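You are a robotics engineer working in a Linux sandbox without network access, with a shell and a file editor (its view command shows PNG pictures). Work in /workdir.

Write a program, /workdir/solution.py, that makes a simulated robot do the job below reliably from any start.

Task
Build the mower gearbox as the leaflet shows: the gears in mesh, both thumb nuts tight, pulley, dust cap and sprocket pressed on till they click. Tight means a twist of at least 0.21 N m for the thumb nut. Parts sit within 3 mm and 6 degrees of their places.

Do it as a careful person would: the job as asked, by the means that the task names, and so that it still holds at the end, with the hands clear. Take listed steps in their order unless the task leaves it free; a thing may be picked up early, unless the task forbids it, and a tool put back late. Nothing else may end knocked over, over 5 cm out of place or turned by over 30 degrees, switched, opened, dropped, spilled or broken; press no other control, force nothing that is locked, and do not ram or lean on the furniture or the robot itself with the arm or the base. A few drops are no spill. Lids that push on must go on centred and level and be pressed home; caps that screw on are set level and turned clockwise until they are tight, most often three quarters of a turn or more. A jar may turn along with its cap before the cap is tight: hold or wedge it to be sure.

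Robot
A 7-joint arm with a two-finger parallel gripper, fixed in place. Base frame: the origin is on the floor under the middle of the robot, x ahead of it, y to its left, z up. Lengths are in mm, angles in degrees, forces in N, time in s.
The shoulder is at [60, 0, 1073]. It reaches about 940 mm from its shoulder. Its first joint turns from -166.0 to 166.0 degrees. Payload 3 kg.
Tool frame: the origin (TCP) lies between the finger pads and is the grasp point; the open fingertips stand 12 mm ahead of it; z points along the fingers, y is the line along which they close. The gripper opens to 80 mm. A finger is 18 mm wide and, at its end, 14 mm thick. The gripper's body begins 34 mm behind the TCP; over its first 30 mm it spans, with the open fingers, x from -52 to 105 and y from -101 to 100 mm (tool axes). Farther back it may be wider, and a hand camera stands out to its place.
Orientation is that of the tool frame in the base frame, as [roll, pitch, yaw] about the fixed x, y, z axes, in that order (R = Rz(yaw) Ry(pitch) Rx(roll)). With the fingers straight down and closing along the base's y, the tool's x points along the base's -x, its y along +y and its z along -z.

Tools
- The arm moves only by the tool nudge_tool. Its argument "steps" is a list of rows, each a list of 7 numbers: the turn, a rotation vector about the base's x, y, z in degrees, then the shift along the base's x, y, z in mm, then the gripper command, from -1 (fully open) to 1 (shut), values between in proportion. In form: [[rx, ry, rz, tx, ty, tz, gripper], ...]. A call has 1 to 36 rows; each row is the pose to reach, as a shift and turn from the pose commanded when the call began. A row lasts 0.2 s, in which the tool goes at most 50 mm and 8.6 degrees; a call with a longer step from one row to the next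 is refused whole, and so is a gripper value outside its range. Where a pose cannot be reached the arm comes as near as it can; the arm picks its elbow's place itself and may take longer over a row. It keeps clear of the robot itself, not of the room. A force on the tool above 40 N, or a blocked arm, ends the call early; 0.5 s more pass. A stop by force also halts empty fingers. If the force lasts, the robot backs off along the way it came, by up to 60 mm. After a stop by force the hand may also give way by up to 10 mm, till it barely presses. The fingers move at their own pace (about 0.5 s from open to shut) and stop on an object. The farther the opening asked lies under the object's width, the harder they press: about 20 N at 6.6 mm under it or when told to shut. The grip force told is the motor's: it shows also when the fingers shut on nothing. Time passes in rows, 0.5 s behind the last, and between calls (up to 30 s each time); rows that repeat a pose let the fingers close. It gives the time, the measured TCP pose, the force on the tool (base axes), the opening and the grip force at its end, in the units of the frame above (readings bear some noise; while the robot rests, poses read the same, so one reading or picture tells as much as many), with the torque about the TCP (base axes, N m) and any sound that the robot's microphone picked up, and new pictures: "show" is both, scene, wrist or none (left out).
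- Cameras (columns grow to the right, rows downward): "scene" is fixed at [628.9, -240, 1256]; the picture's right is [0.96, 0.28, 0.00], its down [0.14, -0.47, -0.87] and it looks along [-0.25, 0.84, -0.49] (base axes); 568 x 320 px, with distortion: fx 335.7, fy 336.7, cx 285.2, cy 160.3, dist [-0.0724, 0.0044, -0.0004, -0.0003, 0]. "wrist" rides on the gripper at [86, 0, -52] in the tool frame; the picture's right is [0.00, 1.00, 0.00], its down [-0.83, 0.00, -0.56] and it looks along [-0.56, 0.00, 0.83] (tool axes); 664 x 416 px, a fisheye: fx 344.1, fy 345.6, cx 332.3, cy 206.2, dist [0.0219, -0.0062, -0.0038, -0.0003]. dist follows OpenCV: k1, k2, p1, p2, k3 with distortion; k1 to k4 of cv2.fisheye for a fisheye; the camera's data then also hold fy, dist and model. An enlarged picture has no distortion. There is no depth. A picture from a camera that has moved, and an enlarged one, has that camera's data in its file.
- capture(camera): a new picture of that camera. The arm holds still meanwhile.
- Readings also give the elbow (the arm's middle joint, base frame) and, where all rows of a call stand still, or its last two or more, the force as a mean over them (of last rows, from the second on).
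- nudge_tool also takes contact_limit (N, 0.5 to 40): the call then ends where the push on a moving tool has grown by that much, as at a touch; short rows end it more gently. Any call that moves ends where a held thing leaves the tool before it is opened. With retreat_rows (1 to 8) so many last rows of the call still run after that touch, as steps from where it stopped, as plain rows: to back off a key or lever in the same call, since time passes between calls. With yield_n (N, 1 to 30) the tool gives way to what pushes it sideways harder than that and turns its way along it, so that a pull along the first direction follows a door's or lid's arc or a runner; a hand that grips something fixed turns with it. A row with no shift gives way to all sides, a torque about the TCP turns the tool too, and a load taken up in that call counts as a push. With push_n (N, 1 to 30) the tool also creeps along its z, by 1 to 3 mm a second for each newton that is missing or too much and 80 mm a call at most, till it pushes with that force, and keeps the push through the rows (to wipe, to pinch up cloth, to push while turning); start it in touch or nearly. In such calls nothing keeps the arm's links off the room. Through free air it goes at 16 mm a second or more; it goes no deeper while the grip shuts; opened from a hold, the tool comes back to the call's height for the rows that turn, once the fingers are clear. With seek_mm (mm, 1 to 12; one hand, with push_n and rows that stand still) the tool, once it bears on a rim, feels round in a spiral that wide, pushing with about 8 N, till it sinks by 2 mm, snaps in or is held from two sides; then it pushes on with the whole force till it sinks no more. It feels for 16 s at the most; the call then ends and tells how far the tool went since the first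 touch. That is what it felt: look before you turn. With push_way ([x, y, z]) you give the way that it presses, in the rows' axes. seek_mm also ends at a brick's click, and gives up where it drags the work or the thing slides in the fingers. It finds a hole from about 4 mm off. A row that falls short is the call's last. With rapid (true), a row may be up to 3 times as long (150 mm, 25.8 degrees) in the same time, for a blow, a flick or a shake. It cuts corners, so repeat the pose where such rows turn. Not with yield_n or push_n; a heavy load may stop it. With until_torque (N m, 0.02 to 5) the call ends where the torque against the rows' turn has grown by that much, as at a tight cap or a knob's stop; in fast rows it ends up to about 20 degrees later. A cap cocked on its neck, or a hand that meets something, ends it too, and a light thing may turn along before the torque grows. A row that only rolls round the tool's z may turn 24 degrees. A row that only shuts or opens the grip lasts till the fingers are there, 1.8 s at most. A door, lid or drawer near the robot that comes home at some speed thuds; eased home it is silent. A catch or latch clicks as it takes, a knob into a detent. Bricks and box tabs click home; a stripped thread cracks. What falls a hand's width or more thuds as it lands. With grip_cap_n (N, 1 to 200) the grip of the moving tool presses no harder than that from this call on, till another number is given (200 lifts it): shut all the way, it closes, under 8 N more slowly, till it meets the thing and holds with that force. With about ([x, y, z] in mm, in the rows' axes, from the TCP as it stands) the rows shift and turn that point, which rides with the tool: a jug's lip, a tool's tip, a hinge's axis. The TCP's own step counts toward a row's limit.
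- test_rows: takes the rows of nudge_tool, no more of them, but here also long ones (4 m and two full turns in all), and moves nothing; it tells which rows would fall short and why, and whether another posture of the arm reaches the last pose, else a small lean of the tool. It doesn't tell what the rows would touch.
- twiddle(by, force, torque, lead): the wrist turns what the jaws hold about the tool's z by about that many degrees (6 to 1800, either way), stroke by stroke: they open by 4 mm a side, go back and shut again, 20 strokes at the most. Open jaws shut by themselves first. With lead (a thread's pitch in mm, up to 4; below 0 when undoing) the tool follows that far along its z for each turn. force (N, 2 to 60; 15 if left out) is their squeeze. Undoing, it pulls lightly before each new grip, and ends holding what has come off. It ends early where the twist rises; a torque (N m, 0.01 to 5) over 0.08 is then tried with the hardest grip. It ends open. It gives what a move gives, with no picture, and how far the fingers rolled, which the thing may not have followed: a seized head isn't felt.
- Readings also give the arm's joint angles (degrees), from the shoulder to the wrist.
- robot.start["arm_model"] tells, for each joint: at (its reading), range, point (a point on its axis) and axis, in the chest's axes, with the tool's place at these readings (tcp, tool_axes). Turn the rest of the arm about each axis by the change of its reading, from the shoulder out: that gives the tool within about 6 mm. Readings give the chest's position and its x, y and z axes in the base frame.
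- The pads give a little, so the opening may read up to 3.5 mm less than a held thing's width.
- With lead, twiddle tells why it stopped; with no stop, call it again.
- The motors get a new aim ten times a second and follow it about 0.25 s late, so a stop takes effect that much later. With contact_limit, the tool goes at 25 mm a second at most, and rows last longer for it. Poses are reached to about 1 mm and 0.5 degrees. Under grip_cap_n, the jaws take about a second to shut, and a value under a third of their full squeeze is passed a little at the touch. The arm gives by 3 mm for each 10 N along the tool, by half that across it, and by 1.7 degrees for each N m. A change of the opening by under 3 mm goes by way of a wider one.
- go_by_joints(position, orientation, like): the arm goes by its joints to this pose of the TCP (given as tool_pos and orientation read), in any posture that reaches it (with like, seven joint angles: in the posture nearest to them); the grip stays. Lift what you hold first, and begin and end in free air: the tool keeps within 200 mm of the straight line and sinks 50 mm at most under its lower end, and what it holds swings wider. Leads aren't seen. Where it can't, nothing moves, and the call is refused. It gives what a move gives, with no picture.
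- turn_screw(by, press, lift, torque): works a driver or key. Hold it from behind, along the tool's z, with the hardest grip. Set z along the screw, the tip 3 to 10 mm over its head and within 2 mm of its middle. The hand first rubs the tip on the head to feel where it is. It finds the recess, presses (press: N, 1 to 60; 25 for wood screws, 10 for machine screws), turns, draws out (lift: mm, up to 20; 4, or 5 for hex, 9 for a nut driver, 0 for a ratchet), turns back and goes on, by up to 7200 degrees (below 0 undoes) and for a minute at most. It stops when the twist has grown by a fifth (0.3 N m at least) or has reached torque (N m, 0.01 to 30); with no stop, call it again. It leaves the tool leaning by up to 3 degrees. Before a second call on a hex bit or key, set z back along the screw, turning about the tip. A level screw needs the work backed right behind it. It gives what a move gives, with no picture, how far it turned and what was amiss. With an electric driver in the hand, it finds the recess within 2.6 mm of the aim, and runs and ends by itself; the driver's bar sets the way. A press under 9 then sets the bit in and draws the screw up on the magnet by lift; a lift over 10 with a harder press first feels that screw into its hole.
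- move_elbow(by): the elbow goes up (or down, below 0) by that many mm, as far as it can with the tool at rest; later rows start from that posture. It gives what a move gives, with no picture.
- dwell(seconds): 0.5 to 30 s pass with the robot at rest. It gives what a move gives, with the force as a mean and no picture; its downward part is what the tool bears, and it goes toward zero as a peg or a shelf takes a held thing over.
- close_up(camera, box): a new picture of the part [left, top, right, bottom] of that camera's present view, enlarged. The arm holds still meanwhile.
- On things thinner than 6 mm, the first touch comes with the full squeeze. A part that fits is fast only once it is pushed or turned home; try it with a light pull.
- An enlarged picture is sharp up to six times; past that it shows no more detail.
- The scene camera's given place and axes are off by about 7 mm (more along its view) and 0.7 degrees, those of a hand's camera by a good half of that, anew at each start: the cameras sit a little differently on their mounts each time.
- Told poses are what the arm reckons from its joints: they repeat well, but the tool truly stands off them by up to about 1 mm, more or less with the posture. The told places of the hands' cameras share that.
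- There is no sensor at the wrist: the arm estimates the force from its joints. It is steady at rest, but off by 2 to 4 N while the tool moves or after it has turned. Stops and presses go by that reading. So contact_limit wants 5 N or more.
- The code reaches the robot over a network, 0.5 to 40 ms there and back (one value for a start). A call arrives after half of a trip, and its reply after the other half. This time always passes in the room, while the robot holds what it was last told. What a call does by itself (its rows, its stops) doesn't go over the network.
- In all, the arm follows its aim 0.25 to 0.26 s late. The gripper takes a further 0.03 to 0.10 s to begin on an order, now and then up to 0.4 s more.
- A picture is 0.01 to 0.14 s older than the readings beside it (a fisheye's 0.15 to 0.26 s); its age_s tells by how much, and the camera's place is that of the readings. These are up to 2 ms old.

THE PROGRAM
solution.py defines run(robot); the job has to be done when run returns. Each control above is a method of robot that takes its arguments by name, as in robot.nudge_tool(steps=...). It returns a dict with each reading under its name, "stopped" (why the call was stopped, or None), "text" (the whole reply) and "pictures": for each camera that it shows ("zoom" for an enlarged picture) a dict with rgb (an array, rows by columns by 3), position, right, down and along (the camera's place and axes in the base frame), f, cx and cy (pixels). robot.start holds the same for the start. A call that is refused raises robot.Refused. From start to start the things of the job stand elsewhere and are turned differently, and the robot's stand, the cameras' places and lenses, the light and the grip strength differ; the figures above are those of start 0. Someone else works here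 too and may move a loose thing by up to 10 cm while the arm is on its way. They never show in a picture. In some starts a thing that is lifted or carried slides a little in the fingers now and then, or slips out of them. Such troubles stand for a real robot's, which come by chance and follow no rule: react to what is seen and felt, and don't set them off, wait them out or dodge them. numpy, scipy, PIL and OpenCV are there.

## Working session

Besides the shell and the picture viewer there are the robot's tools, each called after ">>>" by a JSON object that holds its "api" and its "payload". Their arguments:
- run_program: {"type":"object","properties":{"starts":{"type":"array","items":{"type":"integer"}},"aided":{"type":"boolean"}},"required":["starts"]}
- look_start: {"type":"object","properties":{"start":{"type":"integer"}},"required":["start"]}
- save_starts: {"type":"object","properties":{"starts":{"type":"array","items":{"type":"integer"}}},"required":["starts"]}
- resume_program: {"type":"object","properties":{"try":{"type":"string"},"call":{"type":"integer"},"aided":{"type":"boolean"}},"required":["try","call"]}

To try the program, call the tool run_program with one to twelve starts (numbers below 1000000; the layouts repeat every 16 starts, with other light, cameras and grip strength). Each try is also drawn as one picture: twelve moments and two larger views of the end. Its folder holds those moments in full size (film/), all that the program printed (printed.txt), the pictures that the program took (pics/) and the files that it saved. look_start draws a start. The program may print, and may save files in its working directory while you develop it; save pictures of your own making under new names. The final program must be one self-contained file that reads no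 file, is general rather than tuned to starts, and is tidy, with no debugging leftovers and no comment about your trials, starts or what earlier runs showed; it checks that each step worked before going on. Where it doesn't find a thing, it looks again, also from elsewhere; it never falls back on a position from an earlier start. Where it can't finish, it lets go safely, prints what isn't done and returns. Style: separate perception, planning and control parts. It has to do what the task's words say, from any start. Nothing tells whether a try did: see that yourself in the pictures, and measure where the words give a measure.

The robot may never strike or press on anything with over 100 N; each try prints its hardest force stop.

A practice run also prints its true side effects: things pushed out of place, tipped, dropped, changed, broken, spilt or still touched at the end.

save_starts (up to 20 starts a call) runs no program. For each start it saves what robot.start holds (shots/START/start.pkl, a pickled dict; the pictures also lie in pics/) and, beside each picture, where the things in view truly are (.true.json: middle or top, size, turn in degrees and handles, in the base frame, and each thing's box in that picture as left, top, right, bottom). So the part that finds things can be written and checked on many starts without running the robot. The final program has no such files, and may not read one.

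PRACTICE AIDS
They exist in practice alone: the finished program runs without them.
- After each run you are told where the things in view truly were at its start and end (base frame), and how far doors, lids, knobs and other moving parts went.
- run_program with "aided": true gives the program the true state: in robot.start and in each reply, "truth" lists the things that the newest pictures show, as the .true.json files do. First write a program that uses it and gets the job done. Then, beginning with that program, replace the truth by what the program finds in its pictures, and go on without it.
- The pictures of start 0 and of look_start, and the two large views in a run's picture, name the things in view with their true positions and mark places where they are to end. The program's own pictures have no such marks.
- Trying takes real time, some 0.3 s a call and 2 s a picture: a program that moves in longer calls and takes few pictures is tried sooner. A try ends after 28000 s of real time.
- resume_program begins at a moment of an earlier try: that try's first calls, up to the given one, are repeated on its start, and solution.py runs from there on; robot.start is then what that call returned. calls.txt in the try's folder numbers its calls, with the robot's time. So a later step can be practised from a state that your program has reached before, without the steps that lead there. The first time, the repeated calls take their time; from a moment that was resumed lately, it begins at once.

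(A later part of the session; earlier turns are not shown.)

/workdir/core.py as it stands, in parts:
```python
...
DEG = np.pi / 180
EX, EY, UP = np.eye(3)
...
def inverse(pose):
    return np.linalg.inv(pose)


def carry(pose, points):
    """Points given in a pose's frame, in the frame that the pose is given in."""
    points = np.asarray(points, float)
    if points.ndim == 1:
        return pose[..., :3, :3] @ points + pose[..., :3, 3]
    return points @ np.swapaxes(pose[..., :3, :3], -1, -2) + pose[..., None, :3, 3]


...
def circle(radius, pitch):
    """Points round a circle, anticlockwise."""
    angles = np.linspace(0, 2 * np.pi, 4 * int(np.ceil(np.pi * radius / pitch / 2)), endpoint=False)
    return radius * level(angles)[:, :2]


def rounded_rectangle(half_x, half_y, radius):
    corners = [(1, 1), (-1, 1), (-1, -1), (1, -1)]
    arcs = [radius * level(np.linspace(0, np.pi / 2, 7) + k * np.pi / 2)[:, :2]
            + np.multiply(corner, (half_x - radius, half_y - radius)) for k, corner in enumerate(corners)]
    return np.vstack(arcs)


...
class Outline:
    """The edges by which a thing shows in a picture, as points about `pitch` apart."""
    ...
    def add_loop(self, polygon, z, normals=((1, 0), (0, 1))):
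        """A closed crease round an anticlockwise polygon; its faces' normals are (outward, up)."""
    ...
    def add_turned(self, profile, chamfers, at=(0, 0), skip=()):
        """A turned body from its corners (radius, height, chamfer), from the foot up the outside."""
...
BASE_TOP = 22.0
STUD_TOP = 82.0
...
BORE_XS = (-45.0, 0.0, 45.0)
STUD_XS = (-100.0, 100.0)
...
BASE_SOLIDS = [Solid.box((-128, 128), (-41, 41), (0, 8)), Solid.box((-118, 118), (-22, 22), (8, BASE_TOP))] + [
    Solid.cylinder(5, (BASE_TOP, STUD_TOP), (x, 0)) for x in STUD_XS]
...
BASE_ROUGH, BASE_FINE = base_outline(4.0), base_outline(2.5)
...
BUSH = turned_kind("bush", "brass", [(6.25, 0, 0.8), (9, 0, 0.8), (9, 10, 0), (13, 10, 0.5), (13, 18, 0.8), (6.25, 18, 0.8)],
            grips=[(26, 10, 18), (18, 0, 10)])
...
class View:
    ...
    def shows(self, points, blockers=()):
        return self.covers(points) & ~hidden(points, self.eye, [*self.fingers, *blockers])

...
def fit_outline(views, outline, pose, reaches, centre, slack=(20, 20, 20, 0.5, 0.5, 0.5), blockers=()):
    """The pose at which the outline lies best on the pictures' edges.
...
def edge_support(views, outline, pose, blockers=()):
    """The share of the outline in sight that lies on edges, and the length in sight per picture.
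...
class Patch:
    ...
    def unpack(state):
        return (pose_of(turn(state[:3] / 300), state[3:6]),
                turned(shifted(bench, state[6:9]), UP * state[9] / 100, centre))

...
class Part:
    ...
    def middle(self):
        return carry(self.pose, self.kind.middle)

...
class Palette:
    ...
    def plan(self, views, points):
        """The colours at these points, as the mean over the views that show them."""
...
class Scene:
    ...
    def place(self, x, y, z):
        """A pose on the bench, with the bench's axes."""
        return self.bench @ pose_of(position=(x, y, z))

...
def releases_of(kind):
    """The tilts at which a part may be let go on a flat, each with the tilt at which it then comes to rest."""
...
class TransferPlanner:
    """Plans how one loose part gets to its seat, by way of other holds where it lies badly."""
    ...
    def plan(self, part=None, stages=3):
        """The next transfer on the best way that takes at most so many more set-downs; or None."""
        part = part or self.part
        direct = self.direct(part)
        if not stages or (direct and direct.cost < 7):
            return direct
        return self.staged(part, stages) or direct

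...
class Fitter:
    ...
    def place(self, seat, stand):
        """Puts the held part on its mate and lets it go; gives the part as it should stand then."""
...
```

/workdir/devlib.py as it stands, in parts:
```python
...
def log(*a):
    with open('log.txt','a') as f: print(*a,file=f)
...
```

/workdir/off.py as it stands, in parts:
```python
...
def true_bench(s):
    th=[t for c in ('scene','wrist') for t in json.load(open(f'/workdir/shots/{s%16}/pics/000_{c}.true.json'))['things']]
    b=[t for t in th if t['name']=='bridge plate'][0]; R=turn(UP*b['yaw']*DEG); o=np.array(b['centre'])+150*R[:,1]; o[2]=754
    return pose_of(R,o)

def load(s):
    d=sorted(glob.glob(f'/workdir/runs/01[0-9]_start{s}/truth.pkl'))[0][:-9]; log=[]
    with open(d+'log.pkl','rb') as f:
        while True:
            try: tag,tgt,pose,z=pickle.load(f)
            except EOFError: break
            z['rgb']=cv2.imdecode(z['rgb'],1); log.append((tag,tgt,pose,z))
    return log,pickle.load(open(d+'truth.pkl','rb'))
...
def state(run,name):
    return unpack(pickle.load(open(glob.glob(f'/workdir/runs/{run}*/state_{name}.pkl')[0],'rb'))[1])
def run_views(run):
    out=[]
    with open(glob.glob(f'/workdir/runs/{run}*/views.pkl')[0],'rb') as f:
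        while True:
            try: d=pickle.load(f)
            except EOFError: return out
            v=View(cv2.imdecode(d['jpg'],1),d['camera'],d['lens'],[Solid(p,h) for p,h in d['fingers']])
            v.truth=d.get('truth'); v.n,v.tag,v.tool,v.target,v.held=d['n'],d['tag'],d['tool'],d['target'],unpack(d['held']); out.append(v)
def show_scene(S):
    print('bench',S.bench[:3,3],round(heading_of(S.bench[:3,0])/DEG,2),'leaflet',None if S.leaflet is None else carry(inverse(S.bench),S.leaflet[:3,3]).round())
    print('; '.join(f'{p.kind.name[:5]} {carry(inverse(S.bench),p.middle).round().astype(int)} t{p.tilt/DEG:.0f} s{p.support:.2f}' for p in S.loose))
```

View /workdir/runs/020_start10/film.png

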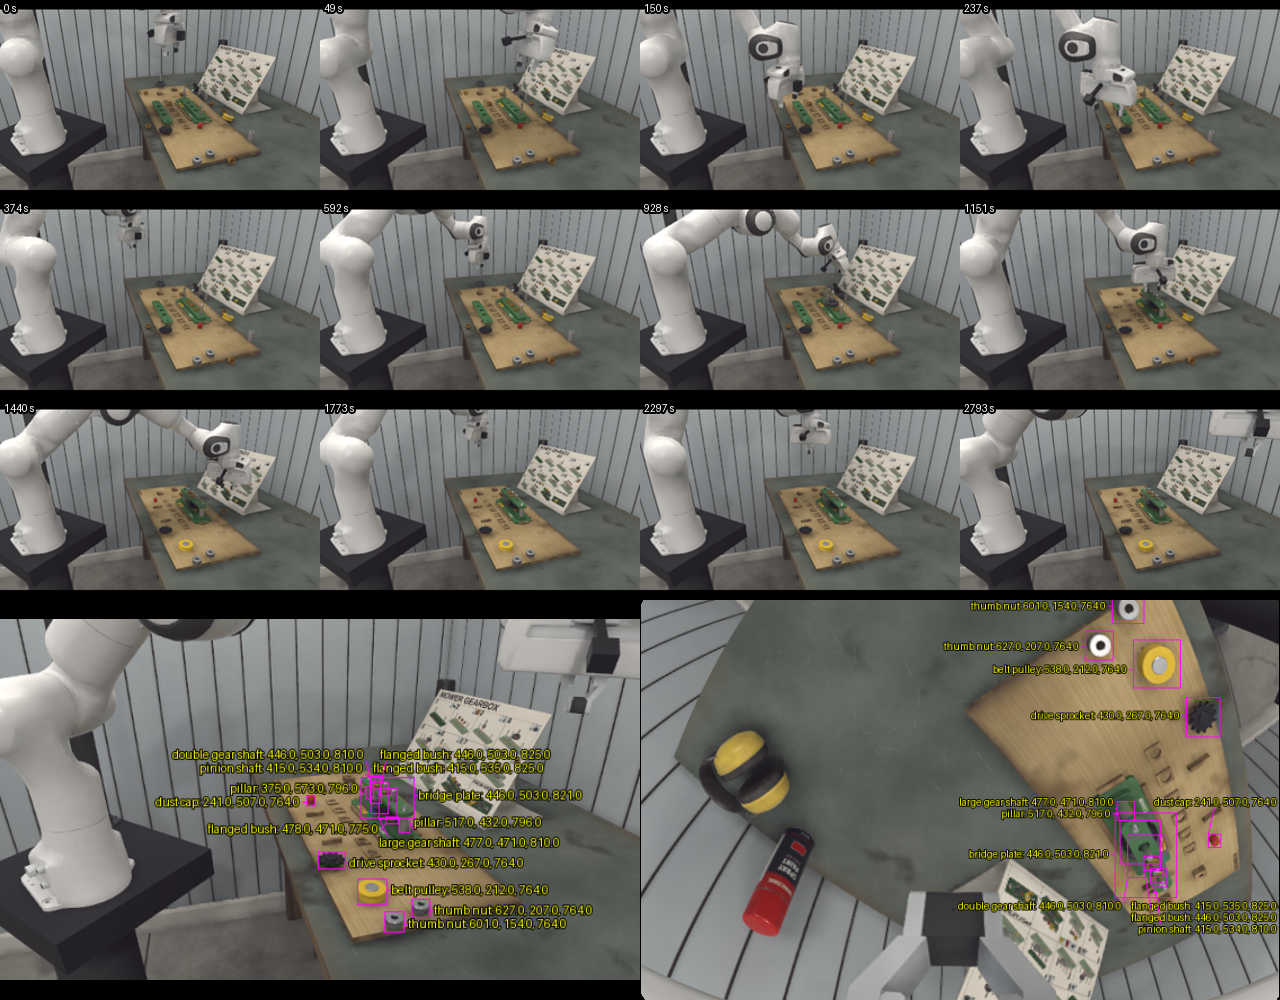

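```bash
cd /workdir; export OMP_NUM_THREADS=1 OPENBLAS_NUM_THREADS=1; cat > t18.py <<'EOF'
from off import *
import sys
for run,st in (('020_start5','done11'),('020_start8','done9')):
    b=state(run,st); S=b.scene; show_scene(S); seat=b.to_do[0]
    for p in S.loose:
        if p.kind is BUSH:
            P=TransferPlanner(b.mover.kinematics,S,p,S.place(seat.x,0,seat.z))
            print('part',carry(inverse(S.bench),p.middle).round(),p.tilt/DEG,'r',np.linalg.norm(p.middle[:2]-(60,0)))
            old=P._picks
            def picks(part,g,c):
                r=old(part,g,c); print('  picks',carry(inverse(S.bench),part.middle).round(),round(part.tilt/DEG),len(g),len(r),sorted({(round(x.lean/DEG),x.width) for x,_ in r})[:14]); return r
            P._picks=picks
            t=time.time(); r=P.plan(); print('plan',r and (r.grasp.lean/DEG,r.resting and r.resting.tilt/DEG),time.time()-t)
            break
print(releases_of(BUSH)and[(round(a/DEG),round(b/DEG)) for a,b in releases_of(BUSH)])
EOF
timeout 500 python3 t18.py 2>&1 | cut -c1-330 | awk 'NR<45 || /plan|bench|part|^\[/'
```

```text
bench [411.54 537.43 752.99] -44.99 leaflet [ 20. 188. -14.]
pulle [285 139  -3] t1 s0.75; bush [ 98 160  -3] t179 s0.79; thumb [342 -46  12] t1 s0.73; sproc [ 349 -202   10] t2 s0.68; dust  [339  25  12] t1 s0.75
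part [ 98. 160.  -3.] 178.6922671334008 r 789.1164804332142
  picks [ 98. 160.  -3.] 179 10 0 []
  picks [ 98. 160.  -3.] 179 1514 28 [(165, 26), (170, 18), (170, 26), (175, 26)]
  picks [ 240. -110.    9.] 180 10 0 []
  picks [ 240. -110.    9.] 180 1420 0 []
  picks [ 240. -110.    9.] 180 10 0 []
  picks [ 240. -110.    9.] 180 1420 0 []
  picks [ 240. -110.    9.] 180 10 0 []
  picks [ 240. -110.    9.] 180 1420 0 []
  picks [ 210. -110.    9.] 180 10 0 []
  picks [ 210. -110.    9.] 180 1420 0 []
  picks [ 240. -110.    9.] 180 10 0 []
  picks [ 240. -110.    9.] 180 1420 0 []
  picks [ 240. -110.    9.] 180 10 0 []
  picks [ 240. -110.    9.] 180 1420 0 []
  picks [ 240. -110.    9.] 180 10 0 []
  picks [ 240. -110.    9.] 180 1420 0 []
  picks [ 210. -110.    9.] 180 10 0 []
  picks [ 210. -110.    9.] 180 1420 0 []
  picks [ 240. -110.    9.] 180 10 0 []
  picks [ 240. -110.    9.] 180 1420 0 []
  picks [ 240. -110.    9.] 180 10 0 []
  picks [ 240. -110.    9.] 180 1420 0 []
  picks [ 240. -110.    9.] 180 10 0 []
  picks [ 240. -110.    9.] 180 1420 0 []
  picks [ 240. -110.    9.] 180 10 0 []
  picks [ 240. -110.    9.] 180 1420 0 []
plan None 7.4604198932647705
bench [446.9  502.14 753.39] -44.98 leaflet [ 40. 172. -14.]
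pulle [345 -49  11] t2 s0.71; bush [  54 -239   -4] t178 s0.72; bush [ 309 -248   -4] t180 s0.66; thumb [170 -82  11] t2 s0.68; bush [285 147  -4] t180 s0.78; thumb [199  85  11] t0 s0.76; dust  [ 152 -215   -3] t0 s0.79; sproc [ 240 -215    5] t45 s0.51
part [  54. -239.   -4.] 178.22086258718153 r 390.3408392962825
  picks [  54. -239.   -4.] 178 10 0 []
  picks [  54. -239.   -4.] 178 1514 707 [(-180, 26), (-175, 18), (-175, 26), (-170, 18), (-170, 26), (-165, 26), (-160, 26), (-155, 26), (-150, 26), (155, 26), (160, 26), (165, 26), (170, 18), (170, 26)]
  picks [ 270. -140.    9.] 180 10 0 []
  picks [ 270. -140.    9.] 180 1420 0 []
  picks [ 270. -140.    9.] 180 10 0 []
  picks [ 270. -140.    9.] 180 1420 0 []
  picks [ 270. -140.    9.] 180 10 0 []
  picks [ 270. -140.    9.] 180 1420 0 []
  picks [ 270. -140.    9.] 180 10 0 []
  picks [ 270. -140.    9.] 180 1420 0 []
  picks [ 270. -140.    9.] 180 10 0 []
plan None 14.117138624191284
[(0, 0), (5, 0), (10, 0), (15, 0), (55, 68), (60, 68), (65, 68), (70, 68), (90, 90), (95, 90), (100, 90), (105, 90), (165, 180), (170, 180), (175, 180), (180, 180)]
```

```bash
cd /workdir; export OMP_NUM_THREADS=1 OPENBLAS_NUM_THREADS=1; cat > stats.py <<'EOF'
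from off import *
import sys,re,collections
def nums(l): return [float(x) for x in re.findall(r'-?\d+\.?\d*(?:e-?\d+)?',l)]
tot=collections.defaultdict(list)
for d in sorted(sum([glob.glob(f'/workdir/runs/{a}*') for a in sys.argv[1:]],[])):
    run=d.split('/')[-1]
    if not os.path.exists(d+'/state_explored.pkl'): continue
    b=unpack(pickle.load(open(d+'/state_explored.pkl','rb'))[1]); T=true_bench(int(run.split('start')[1])); e=b.scene.bench[:3,3]-T[:3,3]
    L=open(d+'/log.txt').read().split('\n'); H=[];M=[];S=[];G=[];kind=None; first=0; lastgap=None
    for l in L:
        if l.startswith('====='): kind=l.split()[1]+('2' if '62 mm' in l and 'bush' in l else '')
        if l.startswith('held'): H.append(nums(l)[:3]); tot[kind,'held'].append(nums(l)[:7]); first=1
        if l.startswith('mate') and np.any(nums(l)): M.append(nums(l)[:2])
        if l.startswith('gap'):
            lastgap=nums(l)[0]
            if first: tot[kind,'gap'].append(lastgap); first=0
        if l.startswith('seated'):
            tot[kind,'seated'].append(nums(l)[:5])
            if kind!='thumb': S.append(nums(l)[:3]); G.append(lastgap)
    print(run,'bench err',e.round(1),'held',np.median(H,0),'mate',np.median(M,0),'seated',np.median(S,0),'gap',np.median(G))
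for k,v in tot.items():
    v=np.array(v)
    if k[1]=='gap': print(k,' '.join(f'{x:.0f}' for x in v))
    elif k[1]=='held': print(k,'max dev',abs(v[:,:3]).max(0),'tilt',abs(v[:,3:6]).max(0),'min support',v[:,6].min())
    else: print(k,'z',np.percentile(v[:,2],(0,50,100)),'min support',v[:,4].min())
EOF
timeout 300 python3 stats.py 020
```

```text
020_start1 bench err [-0.8 -0.9 -0.5] held [ 0.    0.2  -0.04] mate [-0.31  0.3 ] seated [0.05 0.33 1.2 ] gap 0.6
020_start10 bench err [ 0.1 -0.5 -0.7] held [-0.01 -0.19  0.21] mate [-0.42  0.32] seated [0.   0.21 1.55] gap 1.2
020_start12 bench err [ 1.3  0.1 -0.4] held [-0.01 -0.97  0.47] mate [-0.22  0.38] seated [-0.01  0.29  0.7 ] gap 0.1
020_start13 bench err [-0.7 -1.  -0.8] held [-0.01  0.4  -0.02] mate [0.05 0.51] seated [0.   0.41 1.04] gap 0.8
020_start3 bench err [ 0.  -0.4 -0.7] held [-0.02  0.7   0.3 ] mate [-0.52  0.78] seated [-0.21  0.28  1.56] gap 1.1
020_start5 bench err [ 1.5  0.4 -1. ] held [-0.01 -1.1   0.39] mate [-0.06  0.32] seated [0.14 0.24 1.03] gap 1.0
020_start7 bench err [-1.   0.2 -0.2] held [-0.01  0.69 -0.58] mate [-1.19  0.8 ] seated [-0.26  0.26  1.39] gap 1.6
020_start8 bench err [ 1.8  0.1 -0.6] held [-0.01 -0.94  0.26] mate [-0.24  0.3 ] seated [-0.06  0.42  0.95] gap 0.6
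('bush', 'held') max dev [1.07 1.66 1.44] tilt [0.05 0.02 0.  ] min support 0.71
('bush', 'gap') 1 1 1 2 1 1 1 -0 0 1 0 1 2 1 2 1 0 1 0 2 2 1 0 -0
('bush', 'seated') z [0.49 1.17 1.77] min support 0.8
('pinion', 'held') max dev [1.5  1.29 0.73] tilt [0.02 0.01 0.  ] min support 0.6
('pinion', 'gap') 2 1 2 2 2 2 2 1
('pinion', 'seated') z [1.8  2.2  2.62] min support 0.71
('double', 'held') max dev [0.29 0.97 0.61] tilt [0.01 0.02 0.  ] min support 0.42
('double', 'gap') 1 1 2 1 2 1 2 1
('double', 'seated') z [1.3  1.95 3.05] min support 0.67
('large', 'held') max dev [0.52 0.93 1.29] tilt [0.01 0.03 0.  ] min support 0.32
('large', 'gap') 1 1 16 18 1 15 1 1
('large', 'seated') z [0.35 1.34 2.36] min support 0.65
('pillar', 'held') max dev [0.6  1.43 1.39] tilt [0.02 0.01 0.  ] min support 0.61
('pillar', 'gap') 1 1 1 2 0 -0 1 6 2 0 0 0 16 9 0 2
('pillar', 'seated') z [0.78 1.15 1.56] min support 0.83
('bridge', 'held') max dev [0.09 1.54 0.47] tilt [0.01 0.01 0.  ] min support 0.66
('bridge', 'gap') -0 0 0 -0 0 0 -0 0
('bridge', 'seated') z [-0.21  0.1   0.27] min support 0.73
('bush2', 'held') max dev [1.04 1.25 1.13] tilt [0.01 0.02 0.  ] min support 0.62
('bush2', 'gap') 0 0 0 0 1 10 0 -0 1 0 10 0 1 1 1 0 11 12 12
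('bush2', 'seated') z [0.64 1.78 2.26] min support 0.78
('thumb', 'held') max dev [0.02 1.03 1.16] tilt [0.02 0.03 0.  ] min support 0.73
('thumb', 'gap') 9 8 9 11 9 9 10 10 10 10
('thumb', 'seated') z [0.35 1.21 8.12] min support 0.78
('pulley', 'held') max dev [0.06 1.24 0.59] tilt [0.01 0.03 0.  ] min support 0.66
('pulley', 'gap') -0 -0 -0 0 14
('pulley', 'seated') z [-0.13  0.16  0.52] min support 0.78
('dust', 'held') max dev [0.03 0.73 1.41] tilt [0.01 0.01 0.  ] min support 0.64
('dust', 'gap') 0 -0 0 2 15
('dust', 'seated') z [0.18 0.36 0.87] min support 0.86
('sprocket', 'held') max dev [0.09 0.58 1.51] tilt [0.04 0.01 0.  ] min support 0.34
('sprocket', 'gap') -2 -2 -1 -1 13
('sprocket', 'seated') z [-1.24 -0.86 -0.77] min support 0.53
```

```bash
cd /workdir; f(){ grep -v -E "^#|== state" runs/020_start$1/log.txt | grep -B$2 -A$3 -m$4 "TROUBLE" | cut -c1-150; }; echo 7; f 7 5 7 2; echo 12; f 12 6 6 2; echo 1; f 1 3 4 1; echo 10; awk '/===== bush at -45 mm along the base, 62/{exit} 1' runs/020_start10/log.txt | grep -E "^(=====|locate|transfer|TROU|held|missing)" | cut -c1-110 | tail -42
```

```text
7
===== dust cap at -0 mm along the base, 83 mm over the board
locate dust cap [ 330. -101.   11.] [0.2  0.42 0.01] 0.84 0 2
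transfer 0 20 [ 0.   0.  13.5] 0.6 0.6 None
held [-0.01  0.4  -1.09] [-0.01  0.01  0.  ] 0.67 125
mate [-1.7   1.02  0.  ]
TROUBLE the hand has no room at the seat with this hold
locate dust cap [ 329. -100.   12.] [0.09 0.78 0.36] 0.84 0 2
transfer 0 20 [ 0.   0.  13.5] 0.6 0.6 None
held [-0.01  0.5  -0.93] [-0.01  0.01  0.  ] 0.64 124
mate [-1.65  0.98  0.  ]
TROUBLE the hand has no room at the seat with this hold
locate dust cap [ 329. -100.   12.] [-0.09  0.23 -0.01] 0.84 0 2
transfer 0 20 [ 0.   0.  13.5] 0.6 0.6 None
held [-0.    0.47 -1.03] [-0.01  0.01  0.  ] 0.66 116
mate [-1.79  0.83  0.  ]
gap 15.3
gap 1.2
seated [-1.27  0.29  0.47] 0.1 0.87 178
12
seated [ 0.05 -0.11  1.5 ] 0.3 0.92 303
seated [-0.15 -0.48  1.07] 0.7 0.92 308
seated [-0.07 -0.12  0.84] 0.8 0.9 305
seated [-0.19 -0.45  0.56] 1.0 0.9 307
seated [-0.18 -0.42  0.64] 1.0 0.9 309
seated [-0.16 -0.3   0.76] 0.8 0.9 303
TROUBLE the nut does not come tight
locate thumb nut [-101.   -0.   83.] [-0.24  0.54  0.22] 0.81 0 2
seated [-0.61 -0.39  1.25] 0.6 0.85 303
seated [-0.77 -0.16  1.17] 0.5 0.87 303
===== thumb nut at +100 mm along the base, 72 mm over the board
locate thumb nut [111.  88.  11.] [0.17 0.39 0.1 ] 0.74 2 2
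transfer 0 28 [ 0.  0. 16.] 1.2 0.2 None
--
seated [0.17 0.23 0.26] 0.2 0.83 645
===== dust cap at -0 mm along the base, 83 mm over the board
locate dust cap [ -63. -246.   -3.] [-0.39  0.32  0.11] 0.83 180 2
transfer -130 20 [7.5 0.  3. ] 17.1 0.5 90
locate dust cap [ 243. -110.   11.] [ 2.19 -1.62  1.04] 0.82 91 2
transfer -40 20 [10.  0. 18.] 5.2 0.5 0
TROUBLE the arm found no way
locate dust cap [ 244. -104.   11.] [ 5.41  2.95 -0.2 ] 0.79 89 2
transfer -45 20 [10.  0. 18.] 5.8 0.5 0
locate dust cap [ 243. -113.   11.] [-0.16 -4.28  1.33] 0.79 0 2
transfer 0 20 [ 0.   0.  13.5] 0.6 0.6 None
held [ 0.   -0.66  1.41] [-0.   -0.01  0.  ] 0.71 121
mate [-0.81  0.81  0.  ]
1
===== large gear shaft at +45 mm along the base, 14 mm over the board
locate large gear shaft [-245.  -90.   43.] [ 0.26  0.29 -0.22] 0.71 0 2
transfer 0 12 [ 0.  0. 62.] 1.1 0.1 None
TROUBLE the part slipped out of the fingers
locate large gear shaft [-245.  -89.   43.] [0.11 0.06 0.19] 0.68 0 2
transfer 0 12 [ 0.  0. 62.] 1.1 0.1 None
held [ 0.    0.3  -0.34] [0.01 0.   0.  ] 0.64 388
mate [-0.58  0.71  0.  ]
10
missing ['pinion shaft']
===== bush at -45 mm along the base, 12 mm over the board
locate bush [-84. -85.  10.] [ 0.45  0.11 -0.47] 0.7 3 2
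transfer 0 26 [ 0.   0.  23.5] 2.4 1.6 None
held [-0.04 -0.77 -0.77] [-0.05 -0.02  0.  ] 0.72 264
===== bush at -0 mm along the base, 12 mm over the board
locate bush [-264. -168.   10.] [ 0.23 -0.29 -0.1 ] 0.79 0 2
transfer 0 26 [ 0.   0.  23.5] 2.4 1.8 None
held [-0.03 -0.28  0.22] [-0.01 -0.    0.  ] 0.79 256
===== bush at +45 mm along the base, 12 mm over the board
locate bush [-50. 134.  -4.] [-0.25 -0.53  0.71] 0.76 0 2
transfer 0 26 [ 0.   0.  23.5] 2.6 1.6 None
held [-0.01  0.3  -0.15] [ 0. -0.  0.] 0.75 253
===== pinion shaft at -45 mm along the base, 14 mm over the board
TROUBLE no such part was found
locate pinion shaft [-172.  123.   30.] [-0.09  0.15 -0.07] 0.67 0 2
transfer 0 12 [ 0.  0. 62.] 1.9 0.0 None
held [ 0.   -0.66  0.21] [0.01 0.   0.  ] 0.68 348
===== double gear shaft at -0 mm along the base, 14 mm over the board
locate double gear shaft [-359.  -56.   43.] [-0.01  0.11 -0.  ] 0.73 0 2
transfer 0 12 [ 0.  0. 62.] 1.3 0.1 None
held [0.07 0.13 0.22] [-0.01  0.    0.  ] 0.68 511
===== large gear shaft at +45 mm along the base, 14 mm over the board
locate large gear shaft [-248.  143.   20.] [ 0.08  0.43 -0.43] 0.56 60 2
transfer -85 12 [ 2.5  0.  60. ] 12.5 0.9 50
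locate large gear shaft [ 272. -139.   31.] [ 2.01 -0.16 -0.44] 0.57 51 2
transfer 0 12 [ 0.  0. 62.] 1.9 0.1 None
held [-0.02 -0.19 -0.98] [0.01 0.   0.  ] 0.62 393
===== pillar at -100 mm along the base, 22 mm over the board
locate pillar [298. 104.  21.] [-0.06  0.15  0.5 ] 0.78 0 2
transfer 0 20 [ 0.   0.  28.5] 0.7 0.3 None
held [-0.    0.07  0.24] [-0.  0.  0.] 0.7 178
===== pillar at +100 mm along the base, 22 mm over the board
locate pillar [-127.  141.    7.] [-0.17  0.13  0.16] 0.76 0 2
transfer 0 20 [ 0.   0.  28.5] 2.2 0.6 None
held [-0.01 -1.04 -0.63] [ 0.01 -0.    0.  ] 0.66 194
===== bridge plate at +0 mm along the base, 62 mm over the board
locate bridge plate [  -0. -150.   16.] [ 0.08  0.23 -0.46] 0.8 0 2
transfer 0 40 [0. 0. 9.] 1.1 0.3 None
held [-0.04  1.02 -0.26] [-0. -0.  0.] 0.78 308
```

```bash
cd /workdir; echo 12; grep -E "twidd" runs/020_start12/log.txt | cut -c1-330 | sed -E "s/\{'by': //; s/'force.*1.5\}//; s/mean force: \[[^]]*\]//" | head -16; echo others; grep -h -E "twidd" runs/020_start{1,3,7,13}/log.txt | grep -o -E "fingers rolled.*" | sed 's/STOPPED.*//' | tr '\n' ';' | cut -c1-2500; echo; grep -B8 "TROUBLE the part slipped" runs/020_start1/log.txt | cut -c1-200;  grep -B8 "TROUBLE the part slipped" runs/020_start5/log.txt | cut -c1-200; grep -B5 "TROUBLE the arm found" runs/020_start12/log.txt | cut -c1-200
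```

```text
12
#471 796s twiddl 360,  p=[-101.2   -1.3   96. ] F=[ 0.7 -0.3  0.5] w=41.8  | fingers rolled: 360.0 | strokes: 4 STOPPED=None
#479 867s twiddl 1080,  p=[-100.6   -0.7   92.6] F=[-1.4  1.4  0.8] w=42.9  | fingers rolled: 1060.0 | strokes: 7 STOPPED=None
#480 928s twiddl 1080,  p=[-102.3   -1.1   90.1] F=[-1.   3.   1.9] w=41.8  | fingers rolled: 890.0 | strokes: 6 STOPPED=None
#487 1009s twiddl 1080,  p=[-102.3   -1.1   93.2] F=[-1.4  2.5  2.1] w=43.7  | fingers rolled: 1060.0 | strokes: 7 STOPPED=None
#496 1091s twiddl 1080,  p=[-101.    -1.1   92.1] F=[0.2 3.  0.1] w=42.5  | fingers rolled: 1060.0 | strokes: 7 STOPPED=None
#505 1172s twiddl 1080,  p=[-102.6   -0.7   92.6] F=[-2.7  2.1  1.2] w=42.5  | fingers rolled: 1060.0 | strokes: 7 STOPPED=None
#514 1249s twiddl 1080,  p=[-103.6   -0.7   94.5] F=[-0.8  1.8  2. ] w=42.5  | fingers rolled: 880.0 | strokes: 8 STOPPED=None
#523 1326s twiddl 1080,  p=[-100.1   -1.2   92.6] F=[-1.4  4.2  0.7] w=42.5  | fingers rolled: 880.0 | strokes: 8 STOPPED=None
#538 1370s twiddl 1080,  p=[-102.    -0.8   91.8] F=[0.1 1.3 0.6] w=42.9  | fingers rolled: 207.0 | strokes: 4 | stopped: the twist at the wrist rose to the torque asked for STOPPED='the twist at the wrist rose to the torque asked for'
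#564 1445s twiddl 360,  p=[98.3 -1.8 93.5] F=[-1.8  0.1  0.5] w=42.2  | fingers rolled: 360.0 | strokes: 4 STOPPED=None
#572 1518s twiddl 1080,  p=[98.2 -1.3 92.9] F=[-1.5  2.5  3.1] w=42.5  | fingers rolled: 1080.0 | strokes: 7 STOPPED=None
#573 1587s twiddl 1080,  p=[98.5 -1.3 91.2] F=[-0.8  0.6  1.7] w=42.9  | fingers rolled: 807.0 | strokes: 7 | stopped: the twist at the wrist rose to the torque asked for STOPPED='the twist at the wrist rose to the torque asked for'
others
fingers rolled: 360.0 | strokes: 4 ;fingers rolled: 1060.0 | strokes: 7 ;fingers rolled: 633.0 | strokes: 6 | stopped: the twist at the wrist rose to the torque asked for ;fingers rolled: 360.0 | strokes: 4 ;fingers rolled: 1080.0 | strokes: 7 ;fingers rolled: 827.0 | strokes: 8 | stopped: the twist at the wrist rose to the torque asked for ;fingers rolled: 360.0 | strokes: 4 ;fingers rolled: 1050.0 | strokes: 7 ;fingers rolled: 752.0 | strokes: 7 | stopped: the twist at the wrist rose to the torque asked for ;fingers rolled: 360.0 | strokes: 4 ;fingers rolled: 1080.0 | strokes: 7 ;fingers rolled: 800.0 | strokes: 7 | stopped: the twist at the wrist rose to the torque asked for ;fingers rolled: 360.0 | strokes: 4 ;fingers rolled: 1050.0 | strokes: 7 ;fingers rolled: 742.0 | strokes: 7 | stopped: the twist at the wrist rose to the torque asked for ;fingers rolled: 360.0 | strokes: 4 ;fingers rolled: 1070.0 | strokes: 7 ;fingers rolled: 826.0 | strokes: 7 | stopped: the twist at the wrist rose to the torque asked for ;fingers rolled: 360.0 | strokes: 4 ;fingers rolled: 1060.0 | strokes: 7 ;fingers rolled: 721.0 | strokes: 8 ;fingers rolled: 966.0 | strokes: 8 | stopped: the twist at the wrist rose to the torque asked for ;fingers rolled: 360.0 | strokes: 4 ;fingers rolled: 980.0 | strokes: 6 ;fingers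 rolled: 783.0 | strokes: 7 | stopped: the twist at the wrist rose to the torque asked for ;

transfer 0 12 [ 0.  0. 62.] 1.1 0.1 None
#248 418s go_by_  p=[-245.7  -89.6  120.2] F=[-0.1  1.1 -0.2] w=19.7 
#249 418s nudge_1  p=[-245.5  -89.5  119.9] F=[ 0.3  1.  -0.2] w=19.7 
#250 419s nudge_2  p=[-245.5  -89.5  119.9] F=[ 0.5  1.2 -0.2] w=25.8 
#253 423s nudge_6 {'contact_limit': 9.0} p=[-245.4  -89.9   62.4] F=[-0.2 -0.6  0.4] w=25.8 
#254 424s nudge_1  p=[-245.3  -89.8   62.6] F=[-0.1  0.   0.6] w=11.8 
#255 426s nudge_4  p=[-244.6  -89.9  119.9] F=[ 0.7 -0.  -4.6] w=11.8 
#256 428s nudge_3  p=[-245.5  -89.7  194.1] F=[-0.6  0.1  0.8] w=0.0 heard: thud | stopped in row 3: the held thing left the tool; the commanded pose is now the measured one KEY='thud'
TROUBLE the part slipped out of the fingers
locate pulley [ 241. -110.   11.] [ 0.82 -0.15  0.8 ] 0.82 1 2
transfer 0 50 [ 0.   0.  18.5] 1.2 0.1 0
#725 1279s go_by_  p=[ 241.4 -109.3  120. ] F=[0.1 1.2 0.2] w=64.1 
#726 1280s nudge_3  p=[ 241.3 -109.8   56.4] F=[-0.8  0.8 -1.6] w=64.1 
#727 1281s nudge_2  p=[ 241.1 -109.8   56.5] F=[-0.6  1.4 -1.9] w=64.1 
#730 1284s nudge_4 {'contact_limit': 9.0} p=[ 241.1 -109.3   19.6] F=[ 0.4 -0.6  1.1] w=64.1 
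#731 1286s nudge_1  p=[ 241.1 -109.4   19.3] F=[ 0.3 -1.4  1.7] w=49.0 
#732 1288s nudge_3  p=[ 240.8 -109.8   55.8] F=[ 0.6 -1.8  0.4] w=0.0 stopped in row 3: the held thing left the tool; the commanded pose is now the measured one
TROUBLE the part slipped out of the fingers
#642 1751s nudge_2  p=[ 250.3 -114.7   55.5] F=[-2.   3.1 -0.1] w=34.0 
#645 1754s nudge_4 {'contact_limit': 9.0} p=[ 248.  -116.3   21.3] F=[0.1 2.  2.5] w=34.0 
#646 1755s nudge_1  p=[ 248.1 -116.2   21. ] F=[0.4 1.3 2.5] w=18.5 
#647 1756s nudge_3  p=[ 250.4 -115.    55.5] F=[ 0.7  0.3 -1.1] w=18.5 
#648 1758s nudge_2  p=[ 250.4 -115.3  104.3] F=[-0.5  1.6  0. ] w=18.5 
TROUBLE the arm found no way
```

```bash
cd /workdir; export OMP_NUM_THREADS=1 OPENBLAS_NUM_THREADS=1
cat > t19.py <<'EOF'
from off import *
import core
def outline(pitch,d):
    o=Outline(BASE_SOLIDS,pitch); o.add_loop(rounded_rectangle(128+d[2],41+d[2],14),8+d[0]); o.add_loop(rounded_rectangle(118+d[3],22+d[3],12),BASE_TOP+d[1]); return o
def bores():
    o=Outline(BASE_SOLIDS,1.2)
    for x in BORE_XS: o.add_loop(circle(9.25,0.3)+(x,0),BASE_TOP,((0,1),(0,1)))
    return o
def studs():
    o=Outline(BASE_SOLIDS,1.2)
    for x in STUD_XS: o.add_turned([(0, BASE_TOP, 0), (5, BASE_TOP, 0), (5, STUD_TOP, 1), (0, STUD_TOP, 0)], True, (x, 0))
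    return o
def loop(hx,hy,r,z):
    o=Outline(BASE_SOLIDS,2); o.add_loop(rounded_rectangle(hx,hy,r),z); return o
for s in (1,3,5,7,10,12):
    run=f'020_start{s}'; b=state(run,'explored'); V=run_views(run)[:21]; B=b.scene.bench
    # views were logged before later corrections: rebuild from the tool pose
    last=[v for v in run_views(run) if v.n>100][0]; 
    for v in V:
        v.camera=v.tool@inverse(last.tool)@last.camera
    V=[v for v in V if v.shows(carry(B,[(x,0,BASE_TOP) for x in BORE_XS])).all()]
    out=[]
    for name,o in (('all',BASE_FINE),('flange',loop(128,41,14,8)),('block',loop(118,22,12,22)),('bores',bores()),('studs',studs())):
        p=fit_outline(V,o,B,(2,1.5,1,0.8),BASE_TOP*UP,(3,3,3,1e-4,1e-4,1e-4)); out.append(f'{name} {(inverse(B)@p)[:3,3].round(1)} {edge_support(V,o,p)[0]:.2f}')
    print(s,len(V),' '.join(out))
EOF
timeout 500 python3 t19.py
```

```text
1 9 all [0.6 0.6 0.4] 0.61 flange [-0.   0.5  0.4] 0.59 block [0.5 0.7 0.4] 0.48 bores [0.6 0.7 0.2] 0.68 studs [0.5 0.7 0.5] 0.58
3 9 all [0.6 1.  0.4] 0.71 flange [0.6 0.7 0.8] 0.71 block [0.4 0.9 0.5] 0.60 bores [0.6 1.  0.4] 0.79 studs [0.6 1.  0.6] 0.68
5 9 all [-0.1  0.3  0.6] 0.64 flange [-0.2  0.3 -0.2] 0.62 block [0.3 0.2 0.8] 0.56 bores [-0.1  0.2  0.7] 0.70 studs [-0.2  0.3  0.8] 0.60
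7 9 all [ 0.9 -0.1 -0.3] 0.70 flange [-0.4  0.1 -0.8] 0.58 block [ 1.2 -0.1 -0.3] 0.64 bores [ 0.9  0.2 -1.2] 0.85 studs [ 0.9 -0.2  0.1] 0.66
10 9 all [0.6 0.6 0.4] 0.61 flange [-0.   0.5  0.4] 0.59 block [0.5 0.7 0.4] 0.48 bores [0.6 0.7 0.2] 0.68 studs [0.5 0.7 0.5] 0.58
12 9 all [-0.6  0.5  0. ] 0.65 flange [-0.6  0.5 -0.1] 0.68 block [-0.1  0.5 -0. ] 0.57 bores [-0.6  0.5  0.1] 0.72 studs [-0.6  0.5  0.3] 0.62
```

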